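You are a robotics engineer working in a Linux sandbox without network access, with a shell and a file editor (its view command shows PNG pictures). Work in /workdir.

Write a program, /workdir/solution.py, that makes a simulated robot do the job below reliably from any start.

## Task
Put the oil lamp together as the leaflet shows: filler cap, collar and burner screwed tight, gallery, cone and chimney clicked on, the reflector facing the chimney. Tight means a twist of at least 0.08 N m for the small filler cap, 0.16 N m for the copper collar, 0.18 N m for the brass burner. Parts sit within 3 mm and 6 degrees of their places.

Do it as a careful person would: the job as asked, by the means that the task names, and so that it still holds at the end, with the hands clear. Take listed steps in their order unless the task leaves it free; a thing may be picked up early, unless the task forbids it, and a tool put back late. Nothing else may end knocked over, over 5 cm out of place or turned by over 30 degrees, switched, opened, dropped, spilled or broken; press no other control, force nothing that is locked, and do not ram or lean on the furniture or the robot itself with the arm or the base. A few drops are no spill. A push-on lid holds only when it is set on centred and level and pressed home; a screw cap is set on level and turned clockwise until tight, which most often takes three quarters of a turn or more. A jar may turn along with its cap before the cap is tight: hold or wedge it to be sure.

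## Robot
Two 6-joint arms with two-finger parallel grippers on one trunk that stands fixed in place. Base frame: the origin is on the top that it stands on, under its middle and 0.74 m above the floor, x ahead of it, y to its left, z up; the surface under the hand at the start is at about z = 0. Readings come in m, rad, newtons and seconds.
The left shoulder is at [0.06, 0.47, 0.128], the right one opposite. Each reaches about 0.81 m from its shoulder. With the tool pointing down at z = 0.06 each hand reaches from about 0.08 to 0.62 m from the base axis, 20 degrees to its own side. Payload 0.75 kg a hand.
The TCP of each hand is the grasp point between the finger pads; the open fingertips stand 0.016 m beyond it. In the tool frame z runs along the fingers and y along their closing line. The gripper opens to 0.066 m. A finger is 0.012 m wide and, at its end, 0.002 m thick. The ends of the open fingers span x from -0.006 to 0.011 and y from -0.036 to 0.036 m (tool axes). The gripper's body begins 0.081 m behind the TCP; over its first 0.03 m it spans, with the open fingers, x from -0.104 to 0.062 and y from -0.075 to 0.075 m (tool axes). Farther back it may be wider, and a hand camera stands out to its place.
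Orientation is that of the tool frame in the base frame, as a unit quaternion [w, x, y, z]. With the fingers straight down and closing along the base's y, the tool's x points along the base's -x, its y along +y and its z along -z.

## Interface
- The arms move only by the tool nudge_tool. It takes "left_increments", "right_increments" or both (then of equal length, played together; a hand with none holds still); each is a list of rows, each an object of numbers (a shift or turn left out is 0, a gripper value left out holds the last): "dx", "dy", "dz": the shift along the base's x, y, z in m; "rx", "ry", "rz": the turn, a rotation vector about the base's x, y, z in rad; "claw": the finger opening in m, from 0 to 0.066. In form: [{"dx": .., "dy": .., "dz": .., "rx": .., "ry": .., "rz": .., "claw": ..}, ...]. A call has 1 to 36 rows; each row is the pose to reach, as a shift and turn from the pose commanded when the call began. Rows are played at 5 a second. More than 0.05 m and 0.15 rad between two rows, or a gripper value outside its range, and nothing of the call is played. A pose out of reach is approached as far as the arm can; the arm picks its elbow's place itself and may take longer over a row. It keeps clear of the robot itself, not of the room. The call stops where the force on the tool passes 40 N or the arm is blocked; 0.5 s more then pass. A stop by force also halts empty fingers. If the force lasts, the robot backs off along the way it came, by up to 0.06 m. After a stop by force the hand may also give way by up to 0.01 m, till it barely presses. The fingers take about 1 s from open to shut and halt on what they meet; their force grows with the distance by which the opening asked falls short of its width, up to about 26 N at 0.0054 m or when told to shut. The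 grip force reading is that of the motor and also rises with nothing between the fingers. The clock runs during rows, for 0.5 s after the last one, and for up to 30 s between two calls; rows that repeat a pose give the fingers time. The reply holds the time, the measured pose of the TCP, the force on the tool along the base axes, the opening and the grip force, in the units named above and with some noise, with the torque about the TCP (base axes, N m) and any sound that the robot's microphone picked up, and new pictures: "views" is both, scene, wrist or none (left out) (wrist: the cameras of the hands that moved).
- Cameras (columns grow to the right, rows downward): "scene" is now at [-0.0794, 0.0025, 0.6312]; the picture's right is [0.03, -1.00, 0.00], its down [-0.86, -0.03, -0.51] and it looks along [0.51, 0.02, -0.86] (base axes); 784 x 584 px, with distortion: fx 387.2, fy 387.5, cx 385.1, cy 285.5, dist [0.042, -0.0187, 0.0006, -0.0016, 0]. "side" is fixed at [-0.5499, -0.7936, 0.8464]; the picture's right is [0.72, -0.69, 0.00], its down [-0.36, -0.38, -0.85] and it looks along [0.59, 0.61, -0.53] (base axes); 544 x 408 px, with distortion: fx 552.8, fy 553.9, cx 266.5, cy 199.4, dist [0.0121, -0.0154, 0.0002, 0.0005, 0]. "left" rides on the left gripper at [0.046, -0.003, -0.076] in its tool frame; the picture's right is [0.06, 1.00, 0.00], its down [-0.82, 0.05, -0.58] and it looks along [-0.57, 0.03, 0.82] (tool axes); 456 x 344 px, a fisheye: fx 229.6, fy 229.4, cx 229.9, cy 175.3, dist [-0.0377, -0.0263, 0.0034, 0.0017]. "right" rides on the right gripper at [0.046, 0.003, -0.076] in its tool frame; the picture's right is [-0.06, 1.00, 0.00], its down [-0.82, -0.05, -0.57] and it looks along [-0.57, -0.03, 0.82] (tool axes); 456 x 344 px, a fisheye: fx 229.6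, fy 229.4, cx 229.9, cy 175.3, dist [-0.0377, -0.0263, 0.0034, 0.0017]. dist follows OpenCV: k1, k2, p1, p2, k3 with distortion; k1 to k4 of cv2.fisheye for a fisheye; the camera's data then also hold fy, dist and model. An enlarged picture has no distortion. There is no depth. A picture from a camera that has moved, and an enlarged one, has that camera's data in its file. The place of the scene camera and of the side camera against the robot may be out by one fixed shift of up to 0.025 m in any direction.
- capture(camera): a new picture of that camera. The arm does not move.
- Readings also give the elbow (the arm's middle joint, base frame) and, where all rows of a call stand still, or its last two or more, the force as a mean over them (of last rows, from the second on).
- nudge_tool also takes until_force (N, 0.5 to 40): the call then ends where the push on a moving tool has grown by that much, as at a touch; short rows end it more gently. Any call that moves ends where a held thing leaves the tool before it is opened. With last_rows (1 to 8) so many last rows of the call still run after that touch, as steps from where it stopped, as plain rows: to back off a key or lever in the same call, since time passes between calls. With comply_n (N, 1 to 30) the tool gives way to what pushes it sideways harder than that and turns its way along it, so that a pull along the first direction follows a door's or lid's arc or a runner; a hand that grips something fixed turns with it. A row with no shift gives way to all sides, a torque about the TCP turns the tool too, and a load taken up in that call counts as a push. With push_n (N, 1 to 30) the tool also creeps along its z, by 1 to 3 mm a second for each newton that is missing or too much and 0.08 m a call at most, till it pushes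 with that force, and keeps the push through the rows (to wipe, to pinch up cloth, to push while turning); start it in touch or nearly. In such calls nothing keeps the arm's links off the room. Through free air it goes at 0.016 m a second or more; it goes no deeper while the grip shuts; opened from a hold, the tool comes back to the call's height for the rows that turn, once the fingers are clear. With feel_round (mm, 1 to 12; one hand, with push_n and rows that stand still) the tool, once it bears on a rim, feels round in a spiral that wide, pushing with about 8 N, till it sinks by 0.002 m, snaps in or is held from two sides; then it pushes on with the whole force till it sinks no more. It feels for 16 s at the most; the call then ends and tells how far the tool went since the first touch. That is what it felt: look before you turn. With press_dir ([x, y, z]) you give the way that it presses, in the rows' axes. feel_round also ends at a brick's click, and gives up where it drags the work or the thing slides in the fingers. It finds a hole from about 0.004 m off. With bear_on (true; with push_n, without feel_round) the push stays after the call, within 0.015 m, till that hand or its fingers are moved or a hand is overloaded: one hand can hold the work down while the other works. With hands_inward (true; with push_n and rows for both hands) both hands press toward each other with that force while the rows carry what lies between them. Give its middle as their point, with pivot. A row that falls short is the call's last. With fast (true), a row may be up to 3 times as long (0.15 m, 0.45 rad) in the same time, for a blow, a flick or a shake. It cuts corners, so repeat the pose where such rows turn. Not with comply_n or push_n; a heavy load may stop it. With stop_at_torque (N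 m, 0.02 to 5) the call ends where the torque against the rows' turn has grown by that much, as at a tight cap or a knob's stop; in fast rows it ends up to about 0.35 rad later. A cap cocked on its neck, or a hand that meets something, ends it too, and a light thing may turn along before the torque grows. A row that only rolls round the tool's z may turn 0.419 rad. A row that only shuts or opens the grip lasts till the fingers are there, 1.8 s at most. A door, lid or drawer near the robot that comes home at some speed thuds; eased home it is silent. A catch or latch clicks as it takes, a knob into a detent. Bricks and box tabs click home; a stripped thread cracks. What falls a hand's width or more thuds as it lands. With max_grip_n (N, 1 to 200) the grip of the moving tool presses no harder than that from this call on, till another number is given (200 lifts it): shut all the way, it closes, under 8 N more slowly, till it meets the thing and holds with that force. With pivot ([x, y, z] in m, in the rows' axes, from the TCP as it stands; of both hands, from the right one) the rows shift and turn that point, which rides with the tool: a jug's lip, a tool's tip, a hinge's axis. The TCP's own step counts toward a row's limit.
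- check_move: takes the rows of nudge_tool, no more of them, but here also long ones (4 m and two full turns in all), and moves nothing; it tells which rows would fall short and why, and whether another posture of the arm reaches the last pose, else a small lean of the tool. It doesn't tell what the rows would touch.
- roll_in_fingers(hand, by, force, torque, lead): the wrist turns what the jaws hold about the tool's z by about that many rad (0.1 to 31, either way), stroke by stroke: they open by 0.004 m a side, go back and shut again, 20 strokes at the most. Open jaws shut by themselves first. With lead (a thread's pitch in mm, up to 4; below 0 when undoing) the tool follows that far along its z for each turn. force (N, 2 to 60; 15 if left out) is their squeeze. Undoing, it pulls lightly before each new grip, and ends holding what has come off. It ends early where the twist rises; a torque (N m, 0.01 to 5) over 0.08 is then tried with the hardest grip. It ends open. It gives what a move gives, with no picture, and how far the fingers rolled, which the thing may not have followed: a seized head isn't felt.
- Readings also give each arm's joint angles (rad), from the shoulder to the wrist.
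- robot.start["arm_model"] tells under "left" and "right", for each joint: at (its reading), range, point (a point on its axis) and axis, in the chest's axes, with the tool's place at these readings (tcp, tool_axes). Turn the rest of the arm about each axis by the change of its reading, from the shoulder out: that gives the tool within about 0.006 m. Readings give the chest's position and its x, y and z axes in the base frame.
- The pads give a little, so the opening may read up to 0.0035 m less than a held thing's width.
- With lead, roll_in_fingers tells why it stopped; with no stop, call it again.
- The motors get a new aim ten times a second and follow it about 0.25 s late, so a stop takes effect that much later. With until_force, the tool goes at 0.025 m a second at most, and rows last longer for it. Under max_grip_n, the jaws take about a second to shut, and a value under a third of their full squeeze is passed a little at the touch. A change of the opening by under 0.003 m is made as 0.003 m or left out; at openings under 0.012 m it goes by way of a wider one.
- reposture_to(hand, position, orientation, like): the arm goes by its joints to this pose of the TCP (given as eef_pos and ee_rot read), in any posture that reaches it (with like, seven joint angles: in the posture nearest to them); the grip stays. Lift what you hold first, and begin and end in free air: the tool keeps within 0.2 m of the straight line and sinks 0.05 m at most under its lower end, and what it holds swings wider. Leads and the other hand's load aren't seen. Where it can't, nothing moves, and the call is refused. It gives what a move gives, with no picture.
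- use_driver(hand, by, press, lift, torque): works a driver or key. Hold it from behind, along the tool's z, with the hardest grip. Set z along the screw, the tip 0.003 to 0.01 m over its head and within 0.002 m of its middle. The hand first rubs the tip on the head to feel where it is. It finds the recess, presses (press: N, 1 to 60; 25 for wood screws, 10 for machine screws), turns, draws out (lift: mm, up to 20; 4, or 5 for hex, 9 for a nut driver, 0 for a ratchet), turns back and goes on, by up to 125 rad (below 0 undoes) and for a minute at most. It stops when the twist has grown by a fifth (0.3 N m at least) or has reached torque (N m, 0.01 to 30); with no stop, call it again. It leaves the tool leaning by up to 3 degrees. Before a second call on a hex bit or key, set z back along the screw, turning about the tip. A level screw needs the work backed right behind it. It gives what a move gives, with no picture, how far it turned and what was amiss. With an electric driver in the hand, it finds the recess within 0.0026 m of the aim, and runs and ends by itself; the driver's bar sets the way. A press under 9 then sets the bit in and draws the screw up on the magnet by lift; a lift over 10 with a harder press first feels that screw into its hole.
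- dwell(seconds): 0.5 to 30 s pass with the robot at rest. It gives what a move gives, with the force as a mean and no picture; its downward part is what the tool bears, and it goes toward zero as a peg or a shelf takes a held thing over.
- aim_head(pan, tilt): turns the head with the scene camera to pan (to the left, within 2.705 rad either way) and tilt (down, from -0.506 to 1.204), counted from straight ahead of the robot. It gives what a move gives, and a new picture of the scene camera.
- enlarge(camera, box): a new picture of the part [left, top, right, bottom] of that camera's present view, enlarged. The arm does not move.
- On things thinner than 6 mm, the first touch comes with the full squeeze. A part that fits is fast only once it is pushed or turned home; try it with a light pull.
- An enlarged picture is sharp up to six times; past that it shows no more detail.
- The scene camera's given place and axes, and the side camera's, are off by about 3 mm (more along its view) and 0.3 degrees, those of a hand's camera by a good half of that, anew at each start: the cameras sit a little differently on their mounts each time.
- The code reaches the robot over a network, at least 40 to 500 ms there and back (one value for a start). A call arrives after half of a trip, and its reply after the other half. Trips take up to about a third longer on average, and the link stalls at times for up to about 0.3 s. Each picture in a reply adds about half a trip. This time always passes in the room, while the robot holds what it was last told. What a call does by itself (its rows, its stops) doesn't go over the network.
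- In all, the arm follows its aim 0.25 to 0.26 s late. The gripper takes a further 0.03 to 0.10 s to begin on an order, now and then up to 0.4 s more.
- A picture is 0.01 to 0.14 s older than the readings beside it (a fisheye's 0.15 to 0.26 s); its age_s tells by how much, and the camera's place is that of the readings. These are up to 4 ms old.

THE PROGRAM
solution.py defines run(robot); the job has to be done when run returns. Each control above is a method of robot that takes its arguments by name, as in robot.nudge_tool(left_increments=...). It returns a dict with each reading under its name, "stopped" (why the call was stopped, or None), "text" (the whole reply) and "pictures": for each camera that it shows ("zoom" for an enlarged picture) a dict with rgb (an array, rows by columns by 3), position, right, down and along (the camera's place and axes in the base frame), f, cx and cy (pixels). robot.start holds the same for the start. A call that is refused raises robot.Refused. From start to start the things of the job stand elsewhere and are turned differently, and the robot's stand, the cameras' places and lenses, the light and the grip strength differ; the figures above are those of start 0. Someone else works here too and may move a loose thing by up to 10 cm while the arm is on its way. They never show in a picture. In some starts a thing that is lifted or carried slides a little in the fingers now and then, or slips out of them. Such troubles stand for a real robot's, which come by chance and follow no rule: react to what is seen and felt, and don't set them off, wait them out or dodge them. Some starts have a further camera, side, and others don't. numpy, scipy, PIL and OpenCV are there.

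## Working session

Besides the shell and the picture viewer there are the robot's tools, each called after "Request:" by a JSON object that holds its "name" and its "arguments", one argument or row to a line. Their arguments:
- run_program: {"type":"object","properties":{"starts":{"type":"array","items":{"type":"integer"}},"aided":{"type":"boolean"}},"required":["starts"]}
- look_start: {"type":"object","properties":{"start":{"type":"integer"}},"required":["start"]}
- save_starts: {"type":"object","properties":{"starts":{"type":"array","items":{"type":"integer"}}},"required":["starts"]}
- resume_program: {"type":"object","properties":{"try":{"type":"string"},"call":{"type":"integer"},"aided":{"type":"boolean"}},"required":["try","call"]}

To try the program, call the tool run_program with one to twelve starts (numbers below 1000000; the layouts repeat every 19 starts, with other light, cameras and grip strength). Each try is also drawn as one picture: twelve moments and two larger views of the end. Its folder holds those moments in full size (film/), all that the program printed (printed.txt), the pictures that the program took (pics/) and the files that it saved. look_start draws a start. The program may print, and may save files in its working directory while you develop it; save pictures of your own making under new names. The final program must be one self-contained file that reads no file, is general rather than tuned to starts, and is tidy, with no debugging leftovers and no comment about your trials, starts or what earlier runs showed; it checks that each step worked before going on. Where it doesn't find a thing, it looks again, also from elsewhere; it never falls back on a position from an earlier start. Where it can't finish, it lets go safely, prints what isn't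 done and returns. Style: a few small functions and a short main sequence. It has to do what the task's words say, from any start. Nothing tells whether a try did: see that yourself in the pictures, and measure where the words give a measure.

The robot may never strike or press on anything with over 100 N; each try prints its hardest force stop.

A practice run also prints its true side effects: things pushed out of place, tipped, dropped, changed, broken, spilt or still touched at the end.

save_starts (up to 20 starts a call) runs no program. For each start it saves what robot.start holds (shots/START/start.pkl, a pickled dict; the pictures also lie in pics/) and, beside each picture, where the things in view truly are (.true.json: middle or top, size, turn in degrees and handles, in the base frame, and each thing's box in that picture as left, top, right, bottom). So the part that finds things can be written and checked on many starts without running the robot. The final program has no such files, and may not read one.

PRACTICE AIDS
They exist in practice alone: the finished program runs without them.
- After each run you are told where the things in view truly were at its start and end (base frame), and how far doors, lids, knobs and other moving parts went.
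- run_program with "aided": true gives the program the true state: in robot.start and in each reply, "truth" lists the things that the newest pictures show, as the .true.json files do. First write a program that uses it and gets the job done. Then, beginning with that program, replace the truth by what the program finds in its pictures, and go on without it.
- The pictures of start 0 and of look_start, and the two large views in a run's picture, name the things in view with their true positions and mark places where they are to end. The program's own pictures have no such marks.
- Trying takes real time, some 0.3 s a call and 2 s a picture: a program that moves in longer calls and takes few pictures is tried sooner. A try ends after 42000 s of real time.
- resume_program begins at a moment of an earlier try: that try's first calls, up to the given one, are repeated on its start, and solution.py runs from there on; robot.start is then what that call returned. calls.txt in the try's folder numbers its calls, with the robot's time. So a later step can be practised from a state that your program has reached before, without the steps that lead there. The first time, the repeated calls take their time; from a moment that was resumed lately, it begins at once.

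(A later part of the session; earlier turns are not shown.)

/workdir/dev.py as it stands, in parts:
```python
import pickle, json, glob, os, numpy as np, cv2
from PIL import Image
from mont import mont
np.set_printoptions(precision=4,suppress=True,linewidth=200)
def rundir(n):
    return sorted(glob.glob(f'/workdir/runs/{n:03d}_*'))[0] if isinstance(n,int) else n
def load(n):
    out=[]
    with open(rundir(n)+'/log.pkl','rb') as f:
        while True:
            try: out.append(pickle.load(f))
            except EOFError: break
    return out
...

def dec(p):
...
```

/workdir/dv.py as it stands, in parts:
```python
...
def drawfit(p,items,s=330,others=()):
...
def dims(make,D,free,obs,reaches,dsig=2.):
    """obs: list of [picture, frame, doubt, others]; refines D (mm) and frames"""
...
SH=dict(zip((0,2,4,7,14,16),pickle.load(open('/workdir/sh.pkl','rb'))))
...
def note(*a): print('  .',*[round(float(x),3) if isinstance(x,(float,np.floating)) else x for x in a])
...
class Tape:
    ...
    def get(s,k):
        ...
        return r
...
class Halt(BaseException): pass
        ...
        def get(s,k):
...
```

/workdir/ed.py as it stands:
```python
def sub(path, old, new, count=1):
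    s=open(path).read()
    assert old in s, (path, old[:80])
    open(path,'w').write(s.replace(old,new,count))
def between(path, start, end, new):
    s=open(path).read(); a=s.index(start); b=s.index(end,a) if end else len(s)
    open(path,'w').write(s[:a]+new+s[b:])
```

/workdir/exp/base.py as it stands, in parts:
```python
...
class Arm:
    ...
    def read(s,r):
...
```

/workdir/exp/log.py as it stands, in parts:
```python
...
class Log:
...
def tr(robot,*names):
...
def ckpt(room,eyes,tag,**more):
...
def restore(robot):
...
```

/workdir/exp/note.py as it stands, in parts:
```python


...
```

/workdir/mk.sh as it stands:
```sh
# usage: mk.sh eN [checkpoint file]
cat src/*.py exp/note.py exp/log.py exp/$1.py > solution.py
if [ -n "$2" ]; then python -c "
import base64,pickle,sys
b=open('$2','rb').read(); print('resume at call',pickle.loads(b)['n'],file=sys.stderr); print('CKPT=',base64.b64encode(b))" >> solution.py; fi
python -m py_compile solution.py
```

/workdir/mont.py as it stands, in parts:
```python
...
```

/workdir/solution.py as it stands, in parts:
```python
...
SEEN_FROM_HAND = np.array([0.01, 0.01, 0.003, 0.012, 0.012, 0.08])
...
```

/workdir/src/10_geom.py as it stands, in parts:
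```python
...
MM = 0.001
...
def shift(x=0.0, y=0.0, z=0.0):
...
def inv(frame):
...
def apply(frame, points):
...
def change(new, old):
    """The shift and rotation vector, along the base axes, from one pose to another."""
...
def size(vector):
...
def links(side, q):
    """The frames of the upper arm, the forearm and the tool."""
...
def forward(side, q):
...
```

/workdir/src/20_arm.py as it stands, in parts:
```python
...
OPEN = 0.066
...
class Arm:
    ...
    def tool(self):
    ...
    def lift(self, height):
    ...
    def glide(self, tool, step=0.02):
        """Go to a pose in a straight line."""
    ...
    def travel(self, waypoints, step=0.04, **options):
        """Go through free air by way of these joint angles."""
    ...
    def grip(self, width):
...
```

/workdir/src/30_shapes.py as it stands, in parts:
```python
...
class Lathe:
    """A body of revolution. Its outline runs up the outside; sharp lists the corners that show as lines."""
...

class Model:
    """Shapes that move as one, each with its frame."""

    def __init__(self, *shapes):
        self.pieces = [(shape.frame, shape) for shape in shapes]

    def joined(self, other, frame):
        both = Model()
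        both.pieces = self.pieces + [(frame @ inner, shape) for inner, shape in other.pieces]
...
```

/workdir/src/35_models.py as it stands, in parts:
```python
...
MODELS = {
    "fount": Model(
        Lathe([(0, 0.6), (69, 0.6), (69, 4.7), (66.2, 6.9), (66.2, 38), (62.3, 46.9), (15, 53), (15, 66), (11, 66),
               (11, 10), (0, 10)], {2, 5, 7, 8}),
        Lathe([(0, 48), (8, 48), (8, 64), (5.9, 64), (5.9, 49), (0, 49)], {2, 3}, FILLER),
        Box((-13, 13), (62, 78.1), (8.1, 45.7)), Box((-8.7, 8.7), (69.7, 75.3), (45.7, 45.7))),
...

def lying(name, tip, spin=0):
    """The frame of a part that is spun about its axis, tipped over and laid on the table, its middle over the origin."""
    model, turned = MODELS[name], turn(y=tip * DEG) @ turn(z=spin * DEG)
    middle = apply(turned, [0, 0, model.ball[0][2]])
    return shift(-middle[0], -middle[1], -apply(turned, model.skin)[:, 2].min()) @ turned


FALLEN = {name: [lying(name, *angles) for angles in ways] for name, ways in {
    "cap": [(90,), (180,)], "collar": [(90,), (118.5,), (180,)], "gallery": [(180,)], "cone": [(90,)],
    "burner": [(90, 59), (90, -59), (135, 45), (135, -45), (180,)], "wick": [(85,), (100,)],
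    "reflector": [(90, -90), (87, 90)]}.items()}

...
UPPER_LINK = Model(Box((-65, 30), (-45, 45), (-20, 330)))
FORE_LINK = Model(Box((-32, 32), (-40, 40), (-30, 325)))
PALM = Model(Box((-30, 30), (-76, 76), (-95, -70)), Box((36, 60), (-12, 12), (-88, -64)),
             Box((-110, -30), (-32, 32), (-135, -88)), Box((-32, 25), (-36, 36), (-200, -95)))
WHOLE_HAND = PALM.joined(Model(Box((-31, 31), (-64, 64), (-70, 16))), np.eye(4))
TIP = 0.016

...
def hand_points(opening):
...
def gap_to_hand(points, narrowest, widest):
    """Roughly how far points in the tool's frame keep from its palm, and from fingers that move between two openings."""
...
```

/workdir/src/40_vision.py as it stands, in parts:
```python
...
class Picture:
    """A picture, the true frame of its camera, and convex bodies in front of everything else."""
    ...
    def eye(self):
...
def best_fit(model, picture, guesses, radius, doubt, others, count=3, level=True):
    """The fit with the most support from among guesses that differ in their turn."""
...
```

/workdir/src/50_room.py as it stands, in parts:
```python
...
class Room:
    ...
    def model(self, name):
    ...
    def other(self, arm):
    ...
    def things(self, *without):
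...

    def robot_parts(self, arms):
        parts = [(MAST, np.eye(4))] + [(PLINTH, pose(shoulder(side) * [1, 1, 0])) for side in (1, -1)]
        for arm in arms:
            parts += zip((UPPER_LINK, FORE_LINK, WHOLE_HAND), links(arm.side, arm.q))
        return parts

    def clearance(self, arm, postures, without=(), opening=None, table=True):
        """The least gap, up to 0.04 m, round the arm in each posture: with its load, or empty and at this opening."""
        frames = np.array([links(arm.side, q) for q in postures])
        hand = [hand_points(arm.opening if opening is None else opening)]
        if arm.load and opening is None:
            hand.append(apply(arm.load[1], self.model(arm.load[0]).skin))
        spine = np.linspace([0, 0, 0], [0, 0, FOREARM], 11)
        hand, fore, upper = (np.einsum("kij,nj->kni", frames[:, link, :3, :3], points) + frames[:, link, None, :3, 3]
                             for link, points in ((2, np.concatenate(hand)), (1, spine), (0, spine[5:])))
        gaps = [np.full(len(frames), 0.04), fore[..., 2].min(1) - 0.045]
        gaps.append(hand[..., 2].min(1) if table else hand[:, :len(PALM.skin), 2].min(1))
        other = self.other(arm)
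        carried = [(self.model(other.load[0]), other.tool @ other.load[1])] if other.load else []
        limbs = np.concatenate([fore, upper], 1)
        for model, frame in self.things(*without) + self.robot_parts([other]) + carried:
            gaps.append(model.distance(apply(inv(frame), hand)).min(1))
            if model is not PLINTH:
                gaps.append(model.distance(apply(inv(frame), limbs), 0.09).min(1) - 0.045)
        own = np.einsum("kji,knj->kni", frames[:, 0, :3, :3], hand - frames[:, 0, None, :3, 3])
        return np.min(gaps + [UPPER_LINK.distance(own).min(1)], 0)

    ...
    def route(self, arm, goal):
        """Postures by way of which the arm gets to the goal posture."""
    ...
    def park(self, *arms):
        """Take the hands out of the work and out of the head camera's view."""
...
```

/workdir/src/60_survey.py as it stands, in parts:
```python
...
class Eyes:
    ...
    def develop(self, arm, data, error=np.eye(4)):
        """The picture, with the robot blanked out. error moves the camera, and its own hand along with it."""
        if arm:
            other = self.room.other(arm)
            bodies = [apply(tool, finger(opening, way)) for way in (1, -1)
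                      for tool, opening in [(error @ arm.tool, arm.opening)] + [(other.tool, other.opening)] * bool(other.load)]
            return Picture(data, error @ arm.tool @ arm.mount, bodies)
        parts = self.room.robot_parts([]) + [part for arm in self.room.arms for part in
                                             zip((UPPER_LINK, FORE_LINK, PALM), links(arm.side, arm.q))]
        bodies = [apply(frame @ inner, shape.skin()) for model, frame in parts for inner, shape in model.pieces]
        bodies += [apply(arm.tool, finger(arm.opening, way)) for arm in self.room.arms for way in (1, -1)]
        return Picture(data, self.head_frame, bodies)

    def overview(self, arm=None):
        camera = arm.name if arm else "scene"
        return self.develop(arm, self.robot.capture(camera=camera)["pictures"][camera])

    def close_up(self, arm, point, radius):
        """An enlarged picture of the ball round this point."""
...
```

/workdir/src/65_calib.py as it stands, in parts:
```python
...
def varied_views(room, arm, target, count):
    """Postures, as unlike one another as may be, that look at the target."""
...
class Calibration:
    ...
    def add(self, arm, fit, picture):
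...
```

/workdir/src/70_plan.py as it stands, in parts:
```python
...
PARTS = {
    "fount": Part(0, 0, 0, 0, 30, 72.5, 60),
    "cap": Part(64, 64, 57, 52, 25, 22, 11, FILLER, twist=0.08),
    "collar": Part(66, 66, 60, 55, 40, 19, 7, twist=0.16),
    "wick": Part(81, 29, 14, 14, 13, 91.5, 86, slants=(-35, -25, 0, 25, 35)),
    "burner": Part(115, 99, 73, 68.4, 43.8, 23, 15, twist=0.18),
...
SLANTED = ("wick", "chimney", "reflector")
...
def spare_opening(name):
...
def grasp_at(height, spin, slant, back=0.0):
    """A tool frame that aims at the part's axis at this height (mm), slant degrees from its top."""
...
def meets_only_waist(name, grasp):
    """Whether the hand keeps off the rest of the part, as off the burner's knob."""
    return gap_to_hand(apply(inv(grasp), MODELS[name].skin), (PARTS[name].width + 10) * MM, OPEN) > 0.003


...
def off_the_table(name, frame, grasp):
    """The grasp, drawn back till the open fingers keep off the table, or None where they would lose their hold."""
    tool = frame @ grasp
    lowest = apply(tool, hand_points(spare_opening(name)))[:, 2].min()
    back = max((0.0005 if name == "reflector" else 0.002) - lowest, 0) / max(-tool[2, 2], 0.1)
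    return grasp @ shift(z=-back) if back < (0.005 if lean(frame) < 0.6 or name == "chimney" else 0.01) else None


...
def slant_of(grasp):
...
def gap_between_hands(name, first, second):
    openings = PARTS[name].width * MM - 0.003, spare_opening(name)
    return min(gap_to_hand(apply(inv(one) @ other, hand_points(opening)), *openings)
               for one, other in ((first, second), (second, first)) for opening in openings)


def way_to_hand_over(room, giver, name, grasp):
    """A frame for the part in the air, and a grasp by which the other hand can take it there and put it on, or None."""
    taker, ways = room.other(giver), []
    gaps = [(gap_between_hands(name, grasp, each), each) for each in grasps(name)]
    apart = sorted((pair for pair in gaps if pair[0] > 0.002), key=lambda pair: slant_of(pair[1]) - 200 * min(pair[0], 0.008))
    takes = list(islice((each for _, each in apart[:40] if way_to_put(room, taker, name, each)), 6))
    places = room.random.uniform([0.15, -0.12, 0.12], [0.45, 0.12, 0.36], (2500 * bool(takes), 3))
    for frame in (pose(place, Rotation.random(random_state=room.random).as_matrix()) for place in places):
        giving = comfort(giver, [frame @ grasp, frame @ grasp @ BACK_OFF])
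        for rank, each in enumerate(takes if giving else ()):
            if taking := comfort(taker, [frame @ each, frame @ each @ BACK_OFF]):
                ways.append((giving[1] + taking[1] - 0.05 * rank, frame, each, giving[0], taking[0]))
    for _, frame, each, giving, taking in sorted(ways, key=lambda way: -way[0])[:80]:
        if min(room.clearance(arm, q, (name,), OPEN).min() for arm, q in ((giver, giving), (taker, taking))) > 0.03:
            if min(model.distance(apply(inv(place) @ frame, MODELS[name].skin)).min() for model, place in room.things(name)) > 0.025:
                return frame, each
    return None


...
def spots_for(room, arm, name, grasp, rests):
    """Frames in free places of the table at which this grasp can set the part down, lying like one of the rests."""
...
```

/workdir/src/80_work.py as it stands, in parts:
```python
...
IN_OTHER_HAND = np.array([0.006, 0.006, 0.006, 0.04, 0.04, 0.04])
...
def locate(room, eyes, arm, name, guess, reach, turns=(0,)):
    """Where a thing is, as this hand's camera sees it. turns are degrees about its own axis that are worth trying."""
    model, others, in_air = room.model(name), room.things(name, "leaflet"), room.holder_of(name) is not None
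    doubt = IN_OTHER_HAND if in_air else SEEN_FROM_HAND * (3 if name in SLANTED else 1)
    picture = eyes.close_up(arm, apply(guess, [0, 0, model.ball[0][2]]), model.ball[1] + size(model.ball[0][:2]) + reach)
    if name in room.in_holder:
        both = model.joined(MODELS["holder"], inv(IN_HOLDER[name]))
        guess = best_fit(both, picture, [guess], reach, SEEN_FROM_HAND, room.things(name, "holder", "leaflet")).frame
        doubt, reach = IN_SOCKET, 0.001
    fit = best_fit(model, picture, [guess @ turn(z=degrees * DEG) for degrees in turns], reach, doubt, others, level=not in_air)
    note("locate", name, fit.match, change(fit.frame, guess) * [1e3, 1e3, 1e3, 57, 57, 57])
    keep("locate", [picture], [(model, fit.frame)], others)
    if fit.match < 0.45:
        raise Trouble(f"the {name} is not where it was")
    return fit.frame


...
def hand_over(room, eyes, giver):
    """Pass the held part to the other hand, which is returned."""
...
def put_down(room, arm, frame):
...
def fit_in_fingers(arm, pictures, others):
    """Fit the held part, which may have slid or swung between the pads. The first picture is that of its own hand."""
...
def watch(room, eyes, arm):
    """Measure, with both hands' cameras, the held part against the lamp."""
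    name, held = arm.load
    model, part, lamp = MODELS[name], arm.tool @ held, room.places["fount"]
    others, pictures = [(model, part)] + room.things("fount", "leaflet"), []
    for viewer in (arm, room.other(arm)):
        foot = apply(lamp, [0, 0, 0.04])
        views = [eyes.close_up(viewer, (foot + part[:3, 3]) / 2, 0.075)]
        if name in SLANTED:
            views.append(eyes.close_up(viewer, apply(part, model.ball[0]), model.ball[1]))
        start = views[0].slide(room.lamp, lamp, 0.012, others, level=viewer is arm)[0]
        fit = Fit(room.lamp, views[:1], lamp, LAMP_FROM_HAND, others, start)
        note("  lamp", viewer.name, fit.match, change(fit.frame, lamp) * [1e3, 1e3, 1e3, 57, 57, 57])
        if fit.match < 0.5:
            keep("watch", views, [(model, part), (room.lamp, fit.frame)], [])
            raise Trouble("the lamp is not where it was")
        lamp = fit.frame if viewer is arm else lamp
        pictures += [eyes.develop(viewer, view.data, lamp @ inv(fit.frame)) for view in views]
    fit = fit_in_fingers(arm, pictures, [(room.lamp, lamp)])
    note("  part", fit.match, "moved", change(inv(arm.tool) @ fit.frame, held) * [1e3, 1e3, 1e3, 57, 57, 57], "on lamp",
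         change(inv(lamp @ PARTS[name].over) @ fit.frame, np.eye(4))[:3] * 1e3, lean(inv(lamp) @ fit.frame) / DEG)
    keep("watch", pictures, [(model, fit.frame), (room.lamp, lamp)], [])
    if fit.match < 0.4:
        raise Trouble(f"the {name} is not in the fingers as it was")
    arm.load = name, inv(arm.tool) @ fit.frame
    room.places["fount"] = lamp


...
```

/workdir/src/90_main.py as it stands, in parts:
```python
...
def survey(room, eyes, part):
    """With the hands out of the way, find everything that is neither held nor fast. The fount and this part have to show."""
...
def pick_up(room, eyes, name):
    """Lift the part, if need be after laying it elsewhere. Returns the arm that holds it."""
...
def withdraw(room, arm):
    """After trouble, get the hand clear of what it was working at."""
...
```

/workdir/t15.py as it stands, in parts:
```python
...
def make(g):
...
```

```bash
cd /workdir && cat > e1.py <<'E'
from ed import *
MO='src/35_models.py'
sub(MO,'def lying(name, tip, spin=0):','def lying(name, tip, spin=0, prongs=0.0):')
sub(MO,'-middle[1], -apply(turned, model.skin)','-middle[1], prongs - apply(turned, model.skin)')
sub(MO,'"gallery": [(180,)]','"gallery": [(180, 0, 3.5 * MM)]')
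sub(MO,'(87, 90)]','(90, 90)]')
E
python e1.py; cat > exp/e21.py <<'E'
def flip(room,eyes,name,rest):
    """dev: lays a part in a fallen pose, by a hand-over"""
    global grasps, way_to_put
    g0,w0=grasps,way_to_put
    arm=pick_up(room,eyes,name)
    rests=[rest]
    def gr(n,frame=None): return [g for g in (off_the_table(n,rest,g) for g in g0(n,rest)) if g is not None and slant_of(rest@g)<.7 and abs((rest@g)[2,1])<.05]
    grasps=gr; way_to_put=lambda room,arm,n,g: next(spots_for(room,arm,n,g,rests),None) is not None
    try:
        arm=hand_over(room,eyes,arm)
    finally: grasps,way_to_put=g0,w0
    put_down(room,arm,next(spots_for(room,arm,name,inv(arm.load[1]),rests)))
    room.upset.add(name); room.park(); tr(room.robot,name)
def run(robot):
    robot=Log(robot)
    room,eyes,more=restore(robot)
    survey(room,eyes,'fount')
    for name,k in (('cap',1),('collar',2),('burner',4),('gallery',0),('cone',0),('wick',0),('reflector',0)):
        try: flip(room,eyes,name,FALLEN[name][k])
        except Exception as t:
            note('TROUBLE',name,repr(t)); print(name,repr(t))
            for a in room.arms:
                withdraw(room,a)
                if a.load:
                    a.glide(shift(z=.09-a.tool[2,3])@a.tool); a.grip(OPEN); a.load=None; a.lift(.06)
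            room.upset.add(name)
        survey(room,eyes,'fount'); ckpt(room,eyes,'f_'+name)
    for name in FALLEN:
        c=np.array(robot.T[name]['centre']); arm=room.arms[int(c[1]<0)]; note('SHOT',name,c,robot.T[name]['yaw'],robot.T[name]['tilt'])
        eyes.close_up(None,c,.11 if name in SLANTED else .045)
        for q in varied_views(room,arm,c,2):
            arm.travel(room.route(arm,q)); eyes.close_up(arm,c,.11 if name in SLANTED else .045); eyes.overview(arm); note('HAND',name,arm.name)
        room.park()
    ckpt(room,eyes,'end')
E
sh mk.sh e21 runs/042_start0/ck_fount.pkl
```

```text
resume at call 74
```

Request:
{"name": "resume_program", "arguments": {
  "try": "042_start0",
  "call": 74,
  "aided": true
}}

```text
start 0: the program crashed; ended at 575 s after 197 calls; force stops 1, the hardest at 48 N; side effects: lamp wick is still touched; picture: runs/043_start0/film.png
truly, at the start (base frame, m): lamp fount middle [0.255, -0.079, 0.033], turned -109.0 degrees; lamp wick middle [0.178, 0.341, 0.056], turned -66.0 degrees; tin reflector middle [0.202, 0.271, 0.097], turned -66.0 degrees; small filler cap middle [0.172, 0.076, 0.01], turned -16.0 degrees; copper collar middle [0.238, 0.122, 0.013], turned -175.0 degrees; brass burner middle [0.142, 0.148, 0.017], turned 111.0 degrees; pronged gallery middle [0.073, -0.173, 0.007], turned -81.0 degrees; flame cone middle [0.352, 0.13, 0.016], turned 43.0 degrees; glass chimney middle [0.31, -0.274, 0.031], turned 11.0 degrees; leaflet middle [0.519, -0.015, 0.133], turned -85.0 degrees; wick holder middle [0.197, 0.299, 0.023], turned -66.0 degrees
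truly, at the end (base frame, m): 
cap Trouble('the cap is not where it was')
cone Trouble('no hand can bring the cone to the lamp')
wick Trouble('no hand can bring the wick to the lamp')
Traceback (most recent call last):
  File "solution.py", line 1848, in run
    try: flip(room,eyes,name,FALLEN[name][k])
         ~~~~^^^^^^^^^^^^^^^^^^^^^^^^^^^^^^^^
  File "solution.py", line 1839, in flip
    arm=hand_over(room,eyes,arm)
  File "solution.py", line 1396, in hand_over
    raise Trouble(f"no hand can bring the {name} to the lamp")
<run_path>.Trouble: no hand can bring the wick to the lamp

During handling of the above exception, another exception occurred:

Traceback (most recent call last):
  File "solution.py", line 1854, in run
    a.glide(shift(z=.09-a.tool[2,3])@a.tool); a.grip(OPEN); a.load=None; a.lift(.06)
    ~~~~~~~^^^^^^^^^^^^^^^^^^^^^^^^^^^^^^^^^
  File "solution.py", line 288, in glide
    self.travel([self.joints_for(changed(start, way * k / count)) for k in range(1, count + 1)], step)
    ~~~~~~~~~~~^^^^^^^^^^^^^^^^^^^^^^^^^^^^^^^^^^^^^^^^^^^^^^^^^^^^^^^^^^^^^^^^^^^^^^^^^^^^^^^^^^^^^^^
  File "solution.py", line 296, in travel
    self.play(path + [start], **options)
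    ~~~~~~~~~^^^^^^^^^^^^^^^^^^^^^^^^^^^
  File "solution.py", line 205, in play
    raise Trouble(f"the {self.name} hand was stopped: {self.reply['stopped'] or 'out of reach'}")
<run_path>.Trouble: the left hand was stopped: stopped in row 5 (left hand): the force on the tool passed its limit at 48 N (the readings are from after the stop); the commanded pose is now the measured one
```

```bash
cd /workdir; grep -v " settle \|  seen \|missing" runs/043_start0/notes.txt | cut -c1-150 | head -70; cd runs/043_start0; python ../../mont.py ../../v/a.jpg 5 0.6 $(ls k*over.jpg k*locate.jpg | sort | head -20); ls k*over.jpg k*locate.jpg | sort | head -20 | tr '\n' ' '
```

```text
#83 PICK cap left 0.0
#85 locate cap 0.77 [ 0.84 -0.36 -0.54  0.27  0.04 -0.03]
#87 locate cap 0.71 [-0.01  0.21  0.55  0.21  0.08 -0.05]
#89 at grasp [ 1.3  -0.25 -1.34] [0.  0.1 2.4]
#90 grip cap 0.0235
#93 HAND OVER 0.7119
#95 locate cap 0.075 [ 0.3  -0.29  0.56  0.01 -0.03 -0.04]
#95 TROUBLE cap Trouble('the cap is not where it was')
#113 CKPT f_cap
#113 PICK collar left 0.0
#115 locate collar 0.8523 [ 0.39 -0.08  1.08  0.74 -0.04 -0.04]
#118 locate collar 0.813 [ 0.12  0.14  0.42  0.01 -0.04 -0.01]
#120 at grasp [0.35 0.47 0.4 ] [ 0.4 -0.5  1.3]
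#121 grip collar 0.0362
#124 HAND OVER 0.849
#126 locate collar 0.975 [ 4.02 -0.63 -0.81  0.5   1.11 -0.63]
#129 locate collar 0.9545 [ 0.09 -0.34 -0.05  0.55  0.93 -0.38]
#131 at grasp [ 0.64  0.52 -2.38] [ 4.   3.8 -1.8]
#132 grip collar 0.0386
#145    T collar [0.226, -0.158, 0.013] 21.0 179 
#154 CKPT f_collar
#154 PICK burner left 0.0
#156 locate burner 0.8384 [ 1.57 -0.11 -0.96  0.59 -0.35 -0.09]
#158 locate burner 0.8011 [-0.08  0.25  0.18  0.04 -0.12 -0.07]
#160 at grasp [0.82 0.19 0.46] [ 2.  -0.1  1.8]
#161 grip burner 0.0406
#164 HAND OVER 0.8435
#166 locate burner 0.9571 [ 2.77  0.51 -1.05 -0.35 -0.16 -1.49]
#168 locate burner 0.9275 [-0.09 -0.12  0.12 -0.93  0.05 -0.11]
#170 at grasp [-0.22  0.49  0.23] [ 0.8  0.3 -2.6]
#171 grip burner 0.043
#184    T burner [0.142, 0.148, 0.017] 111.0 0 
#193 CKPT f_burner
#193 PICK gallery right 0.0
#195 locate gallery 0.899 [ 0.48  1.69  0.85  0.41 -0.04  0.01]
#197 locate gallery 0.8122 [-0.23  0.04  0.11  0.06 -0.    0.01]
#199 at grasp [ 0.07 -1.9   0.72] [-0.6  0.7  2.6]
#200 grip gallery 0.0576
#203 HAND OVER 0.8372
#205 locate gallery 0.9667 [-1.78 -0.33  2.12 -0.52  0.58  0.16]
#208 locate gallery 0.95 [-0.28 -0.23 -0.25  0.26 -0.23 -0.02]
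#211 at grasp [0.39 0.34 1.01] [ 4.5 -2.8 -0.2]
#212 grip gallery 0.0576
#225    T gallery [0.073, -0.173, 0.007] -81.0 0 
#235 CKPT f_gallery
#235 PICK cone left 0.0
#237 locate cone 0.8087 [-0.04 -1.1   2.29 -0.13 -0.43  0.01]
#240 locate cone 0.8462 [ 0.14  0.19  0.31 -0.03 -0.19  0.01]
#242 at grasp [ 1.49 -0.35  0.23] [0.  0.  2.3]
#243 grip cone 0.031
#244 TROUBLE cone Trouble('no hand can bring the cone to the lamp')
#260 CKPT f_cone
#260 PICK wick left 25.0
#262 locate wick 0.9355 [-0.47 -0.9   0.39 -0.86  0.33 -0.  ]
#265 locate wick 0.9096 [-0.68 -0.43  0.64 -0.74  0.48 -0.  ]
#267 at grasp [ 0.17  0.07 -0.31] [0.7 0.4 1.9]
#268 grip wick 0.0115
#269 TROUBLE wick Trouble('no hand can bring the wick to the lamp')
#271 !! {'stopped': 'stopped in row 5 (left hand): the force on the tool passed its limit at 48 N (the readings are from after t
k085_locate.jpg k087_locate.jpg k093_over.jpg k095_locate.jpg k115_locate.jpg k118_locate.jpg k124_over.jpg k126_locate.jpg k129_locate.jpg k156_locate.jpg k158_locate.jpg k164_over.jpg k166_locate.jpg k168_locate.jpg k195_locate.jpg k197_locate.jpg k203_over.jpg k205_locate.jpg k208_locate.jpg k237_locate.jpg 
```

View /workdir/v/a.jpg

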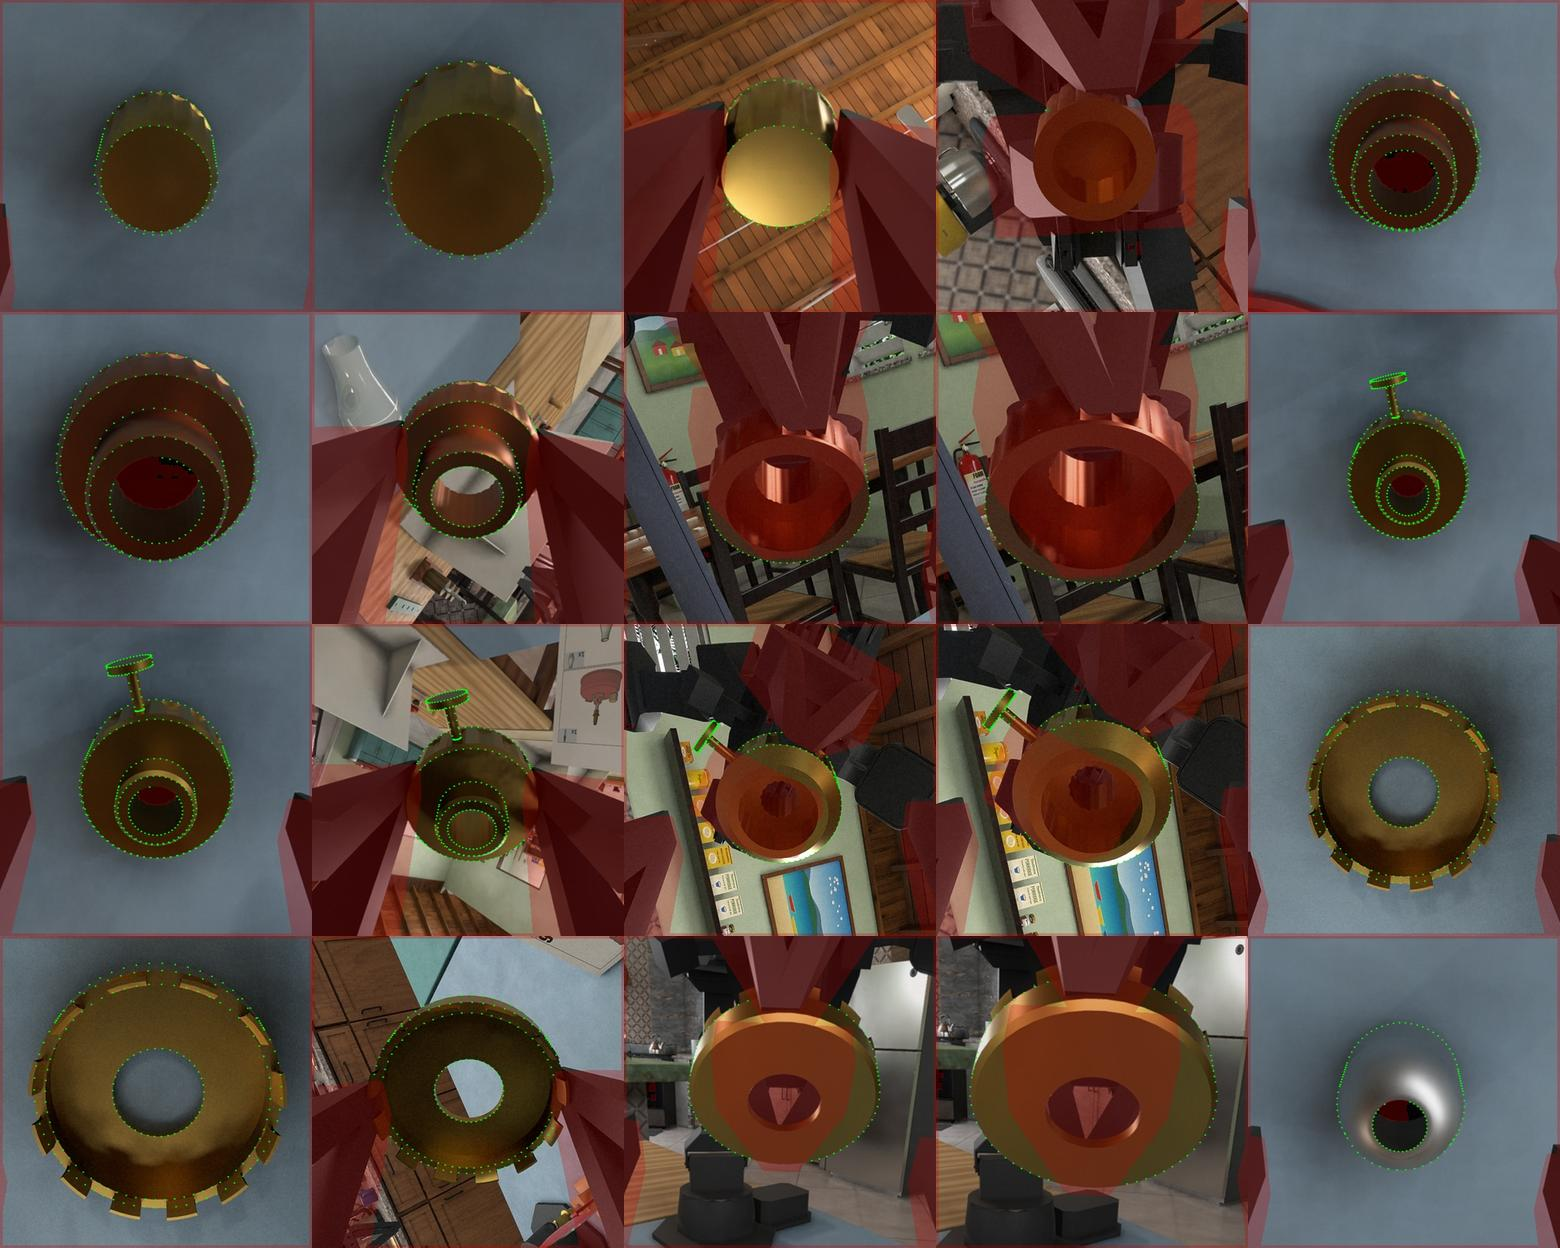

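```bash
cd /workdir && cat > e1.py <<'E'
from ed import *
S='src/60_survey.py'; MO='src/35_models.py'; M='src/90_main.py'; PL='src/70_plan.py'; W='src/80_work.py'; C='src/65_calib.py'; R='src/50_room.py'; SH='src/30_shapes.py'
between(MO,'TIP = 0.016',None,'''

def hand(opening, widest=None):
    """The palm and the fingers, with all that they sweep from this opening to the widest."""
    return PALM.joined(Model(*(Finger(way, opening, widest or opening) for way in (1, -1))), np.eye(4))
''')
sub(SH,'''class Model:''','''class Finger:
    """A wedge in the tool's frame that widens and thickens away from its tip."""
    TIP, frame = 0.016, np.eye(4)

    def __init__(self, way, opening, widest):
        self.way, self.inner, self.outer = way, opening / 2, widest / 2 + 0.002

    def section(self, z):
        """Half of its width, and the place of its outer face."""
        back = np.clip((self.TIP - z) / 0.061, 0, 1)
        return 0.006 + 0.025 * back, self.outer + 0.028 * back

    def distance(self, points):
        x, y, z = np.abs(points[..., 0]), self.way * points[..., 1], points[..., 2]
        half, outer = self.section(z)
        return np.max([x - half, self.inner - y, y - outer, z - self.TIP, -0.07 - z], 0)

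    def skin(self):
        heights = np.array([16, 9, 0, -10, -21, -33, -45, -58, -70]) * MM
        return np.array([(share * half, self.way * y, z) for z, half, outer in zip(heights, *self.section(heights))
                         for share in (-1, -0.5, 0, 0.5, 1) for y in (self.inner, outer)])


class Model:''')
sub(R,'hand = [hand_points(arm.opening if opening is None else opening)]','points = [hand(arm.opening if opening is None else opening).skin]')
sub(R,'hand.append(apply','points.append(apply')
sub(R,'''        hand, fore, upper = (np.einsum("kij,nj->kni", frames[:, link, :3, :3], points) + frames[:, link, None, :3, 3]
                             for link, points in ((2, np.concatenate(hand)), (1, spine), (0, spine[5:])))''','''        tool, fore, upper = (np.einsum("kij,nj->kni", frames[:, link, :3, :3], skin) + frames[:, link, None, :3, 3]
                             for link, skin in ((2, np.concatenate(points)), (1, spine), (0, spine[5:])))''')
sub(R,'gaps.append(hand[..., 2].min(1) if table else hand[:,','gaps.append(tool[..., 2].min(1) if table else tool[:,')
sub(R,'apply(inv(frame), hand)).min(1)','apply(inv(frame), tool)).min(1)')
sub(R,'hand - frames[:, 0, None','tool - frames[:, 0, None')
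sub(R,'''    def robot_parts(''','''    def screens(self, name):
        """What may hide a thing from a hand's camera: the other things, and a hand that holds something."""
        return self.things(name, "leaflet") + [(hand(arm.opening), arm.tool) for arm in self.arms if arm.load]

    def robot_parts(''')
between(S,'        if arm:\n            other = self.room.other(arm)','    def overview','''        if arm:
            fingers = [apply(error @ arm.tool, shape.skin()) for _, shape in hand(arm.opening).pieces[-2:]]
            return Picture(data, error @ arm.tool @ arm.mount, fingers)
        parts = self.room.robot_parts([]) + [part for arm in self.room.arms for part in
                                             zip((UPPER_LINK, FORE_LINK, hand(arm.opening)), links(arm.side, arm.q))]
        bodies = [apply(frame @ inner, shape.skin()) for model, frame in parts for inner, shape in model.pieces]
        return Picture(data, self.head_frame, bodies)

''')
sub(PL,'gap_to_hand(apply(inv(grasp), MODELS[name].skin), (PARTS[name].width + 10) * MM, OPEN) > 0.003','hand((PARTS[name].width + 10) * MM, OPEN).distance(apply(inv(grasp), MODELS[name].skin)).min() > 0.003')
sub(PL,'hand_points(spare_opening(name))','hand(spare_opening(name)).skin')
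between(PL,'    openings = PARTS[name].width','def way_to_hand_over','''    swept = hand(PARTS[name].width * MM - 0.003, spare_opening(name))
    return min(swept.distance(apply(inv(one) @ other, swept.skin)).min() for one, other in ((first, second), (second, first)))


''')
sub(W,'room.model(name), room.things(name, "leaflet"), room.holder_of','room.model(name), room.screens(name), room.holder_of')
sub(W,'room.things("fount", "leaflet"), []','room.screens("fount"), []')
sub(W,'fit_in_fingers(arm, pictures, [(room.lamp, lamp)])','fit_in_fingers(arm, pictures, [(room.lamp, lamp), (hand(arm.opening), arm.tool)])')
import re
for f in (W,):
    s=open(f).read(); s=re.sub(r'\bTIP\b','Finger.TIP',s); open(f,'w').write(s)
E
python e1.py; grep -n "finger(\|hand_points\|gap_to_hand\|\bhand\b *[,=]" src/*.py | grep -v '"""'; cat >> dv.py <<'E'
def ckarms(run,ck):
    st=pickle.load(open(f'{run}/ck_{ck}.pkl','rb')); return {a['name']:a for a in st['arms']},st
def toolat(L,k,a):
    h=a['name']; r=[r for n,_,_,r in L if n<=k and h+'_eef_pos' in r][-1]
    return forward(a['side'],np.array(r[h+'_joint angles'])[[0,1,3,4,5,6]]+a['offsets']),r[h+'_opening']
def entry(L,k): return [e for e in L if e[0]==k][0]
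def zoomat(L,k,A,st=None):
    cam=entry(L,k)[2]['camera']; d=dec(list(entry(L,k)[3]['pictures'].values())[0])
    if cam=='scene': return Picture(d,st['eyes']['head_frame'])
    t,o=toolat(L,k,A[cam]); return Picture(d,t@A[cam]['mount'],[apply(t,s.skin()) for _,s in hand(o).pieces[-2:]])
E
cat > t19.py <<'E'
from dv import *
run='runs/043_start0'; L=load(run); A,st=ckarms(run,'f_cap'); ims=[]
def go(name,ks,giver,make,D,free):
    obs=[]
    for k in ks:
        p=zoomat(L,k,A); t,o=toolat(L,k,A[giver]); g=t@inv(grasp_at(PARTS[name].grasp,0,0)); oth=[(hand(o),t)]
        m=make(type('G',(),D)); f=best_fit(m,p,[g],.012,IN_OTHER_HAND,oth,level=False); obs.append([p,f.frame,IN_OTHER_HAND,oth])
    D,m=dims(make,D,free,obs,[14,10,8,6,4,3,3,3])
    ims.append(drawfit(obs[-1][0],[(m,obs[-1][1])],390,obs[-1][3]))
go('cap',[95],'left',lambda G:Model(Lathe([(0,G.d),(G.r,G.d),(G.r,0),(G.o,0),(12.5,1.2),(12.5,19),(11.1,20.4),(0,20.4)],{2,3,6})),dict(d=16,r=8.5,o=11.8),['r','o'])
go('collar',[126,129],'left',lambda G:Model(Lathe([(8.5,20),(8.5,G.d),(G.r,G.d),(G.r,0),(G.o,0),(20,1.4),(20,12.3),(19.1,13.3),(13,13.3),(13,25.2),(12.2,26),(8.5,26),(8.5,20)],{1,3,4,7,8,10,11})),dict(d=11,r=15.5,o=19),['d','r','o'])
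go('burner',[166,168],'left',lambda G:Model(Lathe([(7.15,20),(7.15,G.d),(G.r,G.d),(G.r,0),(G.o,0),(21.9,5.7),(21.9,23),(21.2,24),(10.9,24),(10.9,33),(10,34),(7.15,34),(7.15,20)],{1,3,4,5,7,8,10,11})),dict(d=12,r=13.5,o=17),['d','r','o'])
go('gallery',[205,208],'right',lambda G:Model(Lathe([(11.5,1),(11.5,0),(G.o,0),(29.5,G.c),(29.5,9.5),(26.9,9.5),(26.9,2.5),(11.5,2.5),(11.5,1)],{1,2,4,5,7})),dict(o=28.5,c=1.5),['o','c'])
pad=lambda im:np.pad(im,((0,390-im.shape[0]),(0,390-im.shape[1]),(0,0)))
cv2.imwrite('v/a.jpg',np.hstack([pad(i) for i in ims])[...,::-1])
E
python t19.py
```

```text
src/20_arm.py:76:        self.take(self.robot.reposture_to(hand=self.name, position=tool[:3, 3].tolist(), like=self.angles,
r=8.47, o=12.38
match [0.97]
d=11.23, r=15.66, o=20.13
match [0.9  0.91]
d=14.63, r=13.42, o=16.82
match [0.89 0.88]
o=28.02, c=1.50(2.0)
match [0.8  0.82]
```

View /workdir/v/a.jpg

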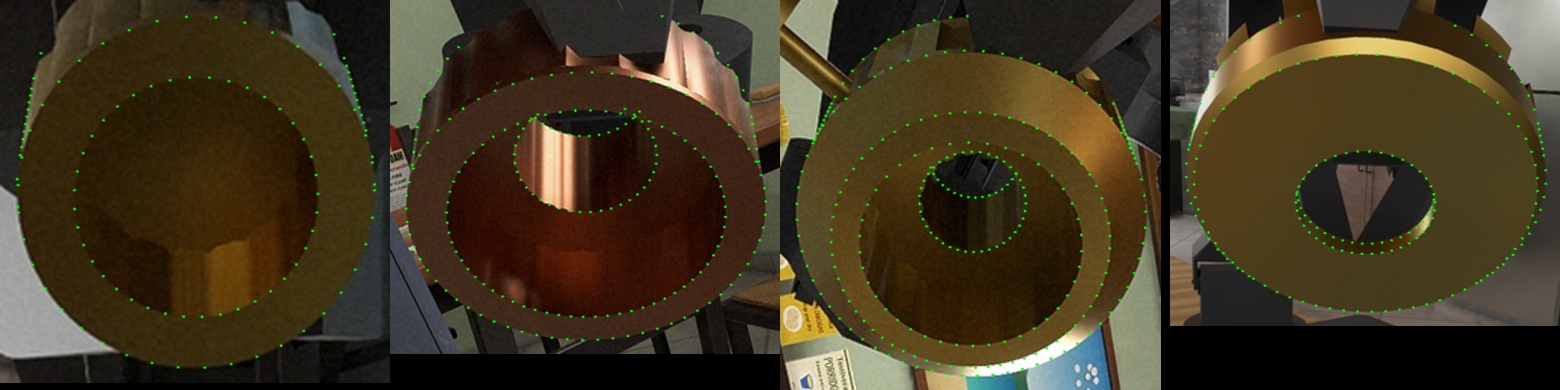

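```bash
cd /workdir && cp src/35_models.py /tmp/old_models.py && cat > e1.py <<'E'
from ed import *
MO='src/35_models.py'
between(MO,'    "cap": Model(','    "wick":','''    "cap": Model(Lathe([(0, 13), (8.4, 13), (8.4, 0), (12.2, 0), (12.5, 1.2), (12.5, 19), (11.1, 20.4), (0, 20.4)], {2, 3, 6})),
    "collar": Model(Lathe([(8.5, 20), (8.5, 11.2), (15.5, 11.2), (15.5, 0), (19.7, 0), (20, 1.4), (20, 12.3), (19.1, 13.3),
                           (13, 13.3), (13, 25.2), (12.2, 26), (8.5, 26), (8.5, 20)], {1, 3, 4, 7, 8, 10, 11})),
''')
between(MO,'        Lathe([(0, 0), (15.8, 0)','        Lathe([(0, 22)','''        Lathe([(7.15, 20), (7.15, 14.6), (13.4, 14.6), (13.4, 0), (16.6, 0), (21.9, 5.7), (21.9, 23), (21.2, 24), (10.9, 24),
               (10.9, 33), (10, 34), (7.15, 34), (7.15, 20)], {1, 3, 4, 5, 7, 8, 10, 11}),
''')
between(MO,'    "gallery": Model(','    "cone":','''    "gallery": Model(Lathe([(11.5, 1), (11.5, 0), (28, 0), (28, 2.5), (29.5, 9.5), (26.9, 9.5), (26.9, 2.5), (11.5, 2.5),
                            (11.5, 1)], {1, 2, 4, 5, 7})),
''')
E
python e1.py; cat > t19.py <<'E'
from dv import *
import re
O=dict(globals()); exec(open('/tmp/old_models.py').read(),O)
for s in (0,4,6):
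    run=f'runs/042_start{s}'; L=load(run); A,st=ckarms(run,'fount'); seen=set(); out=[]
    for line in open(run+'/notes.txt'):
        m=re.match(r'#(\d+) locate (cap|collar|burner|gallery) ',line)
        if m and m[2] not in seen:
            seen.add(m[2]); p=zoomat(L,int(m[1]),A); g=st['room']['places'][m[2]]
            f=[best_fit(M[m[2]],p,[g],.015,SEEN_FROM_HAND,[]) for M in (O['MODELS'],MODELS)]
            out.append(f"{m[2]} {f[0].match:.2f}->{f[1].match:.2f} {change(f[1].frame,f[0].frame)[:3]*1e3} z {f[1].frame[2,3]*1e3:.1f}")
    print(*out,sep=' | ')
E
python t19.py; grep "  seen\|missing" runs/043_start0/notes.txt | grep -v "fount\|holder\|chimney" | tail -14 | cut -c1-150; grep -n "cap" runs/043_start0/notes.txt | sed -n 8,12p; python - <<'E'
from dv import *
L=load('runs/043_start0'); 
for t in [r for n,_,_,r in L if n<=260 and len(r.get('truth',[]))>7][-1]['truth']: print(t['name'],t['centre'],t['yaw'],t['tilt'])
E
```

```text
cap 0.77->0.77 [-0.  0.  0.] z -0.7 | collar 0.85->0.86 [ 0. -0. -0.] z 0.9 | burner 0.85->0.85 [-0.    0.   -0.01] z -1.1 | gallery 0.89->0.85 [-0.01 -0.1   0.2 ] z 1.0
cap 0.78->0.78 [0. 0. 0.] z -0.9 | collar 0.83->0.85 [-0.01  0.    0.  ] z 1.6 | burner 0.94->0.93 [-0.01 -0.02  0.01] z -0.2 | gallery 0.79->0.81 [-0.06 -0.04  0.14] z 2.2
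cap 0.68->0.68 [0. 0. 0.] z -0.9 | collar 0.85->0.85 [0.01 0.   0.01] z 0.6 | burner 0.90->0.90 [-0. -0.  0.] z -0.4 | gallery 0.82->0.79 [-0.05 -0.07  0.16] z 1.3
#193 missing []
#230   seen cone 0.877 True [360.15 128.12   0.05] -0.0042 0.0306 [58]
#231   seen gallery 0.3789 True [ 358.6  -141.7    12.98] 180.0 179.9856 [-11, -2]
#232   seen gallery 0.662 True [340.06 357.38  12.89] -179.9953 179.9345 [-1, 19]
#233   seen burner 0.963 True [ 354.88 -132.81   34.04] -86.2814 179.8951 [42, 20, 30, 33, 22, 106]
#234   seen collar 0.7273 True [ 234.8  -161.01   26.13] 179.996 179.9785 [-17, 1, 23, 29]
#235   seen cap 0.9167 True [152.51 205.25  12.47] -137.6711 90.0021 [10, 31, 12]
#235 missing []
#256   seen gallery 0.6338 True [340.05 357.37  12.89] -179.9947 179.9386 [-2, 17]
#257   seen burner 0.9471 True [ 354.88 -132.81   34.05] -86.2728 179.8944 [35, 27, 35, 16, 36, 103]
#258   seen collar 0.75 True [ 234.72 -160.98   26.14] 179.9964 179.9784 [-16, 1, 26, 31]
#259   seen cone 0.9632 True [230.15  90.17  16.06] -138.7967 89.9715 [-5, 77]
#260   seen cap 0.9 True [152.52 205.26  12.47] -139.2545 90.0002 [7, 30, 12]
#260 missing []
27:#113   seen cap 0.9333 True [152.5  205.24  12.48] -137.6949 90.006 [10, 32, 14]
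29:#113 CKPT f_cap
55:#154   seen cap 0.9167 True [152.52 205.26  12.47] -138.0282 90.0005 [11, 31, 14]
81:#193   seen cap 0.9 True [152.53 205.26  12.47] -137.9234 90.0011 [11, 30, 13]
110:#235   seen cap 0.9167 True [152.51 205.25  12.47] -137.6711 90.0021 [10, 31, 12]
lamp fount [0.251, -0.005, 0.033] -30.0 0
lamp wick [0.178, 0.341, 0.056] -66.0 0
tin reflector [0.202, 0.271, 0.097] -66.0 2
small filler cap [0.153, 0.214, 0.012] -48.0 90
copper collar [0.226, -0.158, 0.013] 21.0 179
brass burner [0.142, 0.148, 0.017] 111.0 0
pronged gallery [0.073, -0.173, 0.007] -81.0 0
flame cone [0.352, 0.13, 0.016] 43.0 0
glass chimney [0.291, -0.323, 0.031] 9.0 100
leaflet [0.547, -0.017, 0.133] -91.0 0
wick holder [0.197, 0.299, 0.023] -66.0 0
```

```bash
cd /workdir && python - <<'E'
from dv import *
L=load('runs/043_start0'); last={}
for n,name,kw,r in L:
    for t in r.get('truth',[]):
        k=t['name']; v=(t['centre'],t['yaw'])
        if k in('leaflet','glass chimney','brass burner','lamp fount') and (k not in last or size(np.subtract(last[k][0],v[0]))>.004): print(n,name,k,v)
        last[k]=v
print([(n,len(r.get('truth',[]))) for n,_,_,r in L if 'truth' in r and n>180][:40])
E
grep "seen chimney" runs/043_start0/notes.txt | cut -c1-90
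```

```text
0 start lamp fount ([0.251, -0.005, 0.033], -30.0)
0 start brass burner ([0.142, 0.148, 0.017], 111.0)
0 start glass chimney ([0.291, -0.323, 0.031], 9.0)
0 start leaflet ([0.43, -0.781, 0.133], 0.0)
84 nudge_tool leaflet ([0.519, -0.015, 0.133], -85.0)
84 nudge_tool leaflet ([0.43, -0.781, 0.133], 0.0)
85 enlarge leaflet ([0.519, -0.015, 0.133], -85.0)
85 enlarge leaflet ([0.43, -0.781, 0.133], 0.0)
86 nudge_tool leaflet ([0.519, -0.015, 0.133], -85.0)
86 nudge_tool leaflet ([0.43, -0.781, 0.133], 0.0)
87 enlarge leaflet ([0.519, -0.015, 0.133], -85.0)
87 enlarge leaflet ([0.43, -0.781, 0.133], 0.0)
88 nudge_tool leaflet ([0.519, -0.015, 0.133], -85.0)
88 nudge_tool leaflet ([0.43, -0.781, 0.133], 0.0)
89 nudge_tool leaflet ([0.519, -0.015, 0.133], -85.0)
89 nudge_tool leaflet ([0.43, -0.781, 0.133], 0.0)
90 nudge_tool leaflet ([0.519, -0.015, 0.133], -85.0)
90 nudge_tool leaflet ([0.43, -0.781, 0.133], 0.0)
91 nudge_tool leaflet ([0.519, -0.015, 0.133], -85.0)
91 nudge_tool leaflet ([0.43, -0.781, 0.133], 0.0)
92 nudge_tool leaflet ([0.519, -0.015, 0.133], -85.0)
92 nudge_tool leaflet ([0.43, -0.781, 0.133], 0.0)
93 enlarge leaflet ([0.519, -0.015, 0.133], -85.0)
93 enlarge leaflet ([0.43, -0.781, 0.133], 0.0)
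94 nudge_tool leaflet ([0.519, -0.015, 0.133], -85.0)
97 nudge_tool leaflet ([0.546, -0.017, 0.133], -91.0)
103 nudge_tool leaflet ([0.43, -0.781, 0.133], 0.0)
114 nudge_tool leaflet ([0.547, -0.017, 0.133], -91.0)
114 nudge_tool leaflet ([0.43, -0.781, 0.133], 0.0)
115 enlarge leaflet ([0.547, -0.017, 0.133], -91.0)
115 enlarge leaflet ([0.43, -0.781, 0.133], 0.0)
116 nudge_tool leaflet ([0.547, -0.017, 0.133], -91.0)
116 nudge_tool leaflet ([0.43, -0.781, 0.133], 0.0)
117 nudge_tool leaflet ([0.547, -0.017, 0.133], -91.0)
117 nudge_tool leaflet ([0.43, -0.781, 0.133], 0.0)
118 enlarge leaflet ([0.547, -0.017, 0.133], -91.0)
118 enlarge leaflet ([0.43, -0.781, 0.133], 0.0)
119 nudge_tool leaflet ([0.547, -0.017, 0.133], -91.0)
119 nudge_tool leaflet ([0.43, -0.781, 0.133], 0.0)
120 nudge_tool leaflet ([0.547, -0.017, 0.133], -91.0)
120 nudge_tool leaflet ([0.43, -0.781, 0.133], 0.0)
121 nudge_tool leaflet ([0.547, -0.017, 0.133], -91.0)
121 nudge_tool leaflet ([0.43, -0.781, 0.133], 0.0)
122 nudge_tool leaflet ([0.547, -0.017, 0.133], -91.0)
122 nudge_tool leaflet ([0.43, -0.781, 0.133], 0.0)
123 nudge_tool leaflet ([0.547, -0.017, 0.133], -91.0)
124 enlarge leaflet ([0.43, -0.781, 0.133], 0.0)
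124 enlarge leaflet ([0.547, -0.017, 0.133], -91.0)
[(181, 0), (182, 0), (183, 0), (184, 0), (185, 0), (186, 0), (187, 0), (188, 0), (189, 0), (190, 0), (191, 0), (192, 0), (193, 0), (194, 0), (195, 0), (196, 0), (197, 0), (198, 0), (199, 0), (200, 0), (201, 0), (202, 0), (203, 0), (204, 0), (205, 0), (206, 0), (207, 0), (208, 0), (209, 0), (210, 0), (211, 0), (212, 0), (213, 0), (214, 0), (215, 0), (216, 0), (217, 0), (218, 0), (219, 0), (220, 0)]
#78   seen chimney 0.5569 True [ 283.28 -397.79   46.89] -100.7008 99.9445 [51]
#108   seen chimney 0.56 True [ 283.55 -397.9    46.81] -100.4627 99.9578 [52]
#149   seen chimney 0.56 True [ 283.42 -397.84   46.86] -100.6082 99.9623 [52]
#188   seen chimney 0.5508 True [ 283.62 -397.91   46.8 ] -100.3712 99.9457 [49]
#229   seen chimney 0.5569 True [ 283.43 -397.84   46.87] -100.5499 99.9622 [51]
#255   seen chimney 0.5631 True [ 283.41 -397.84   46.86] -100.5242 99.9616 [53]
```

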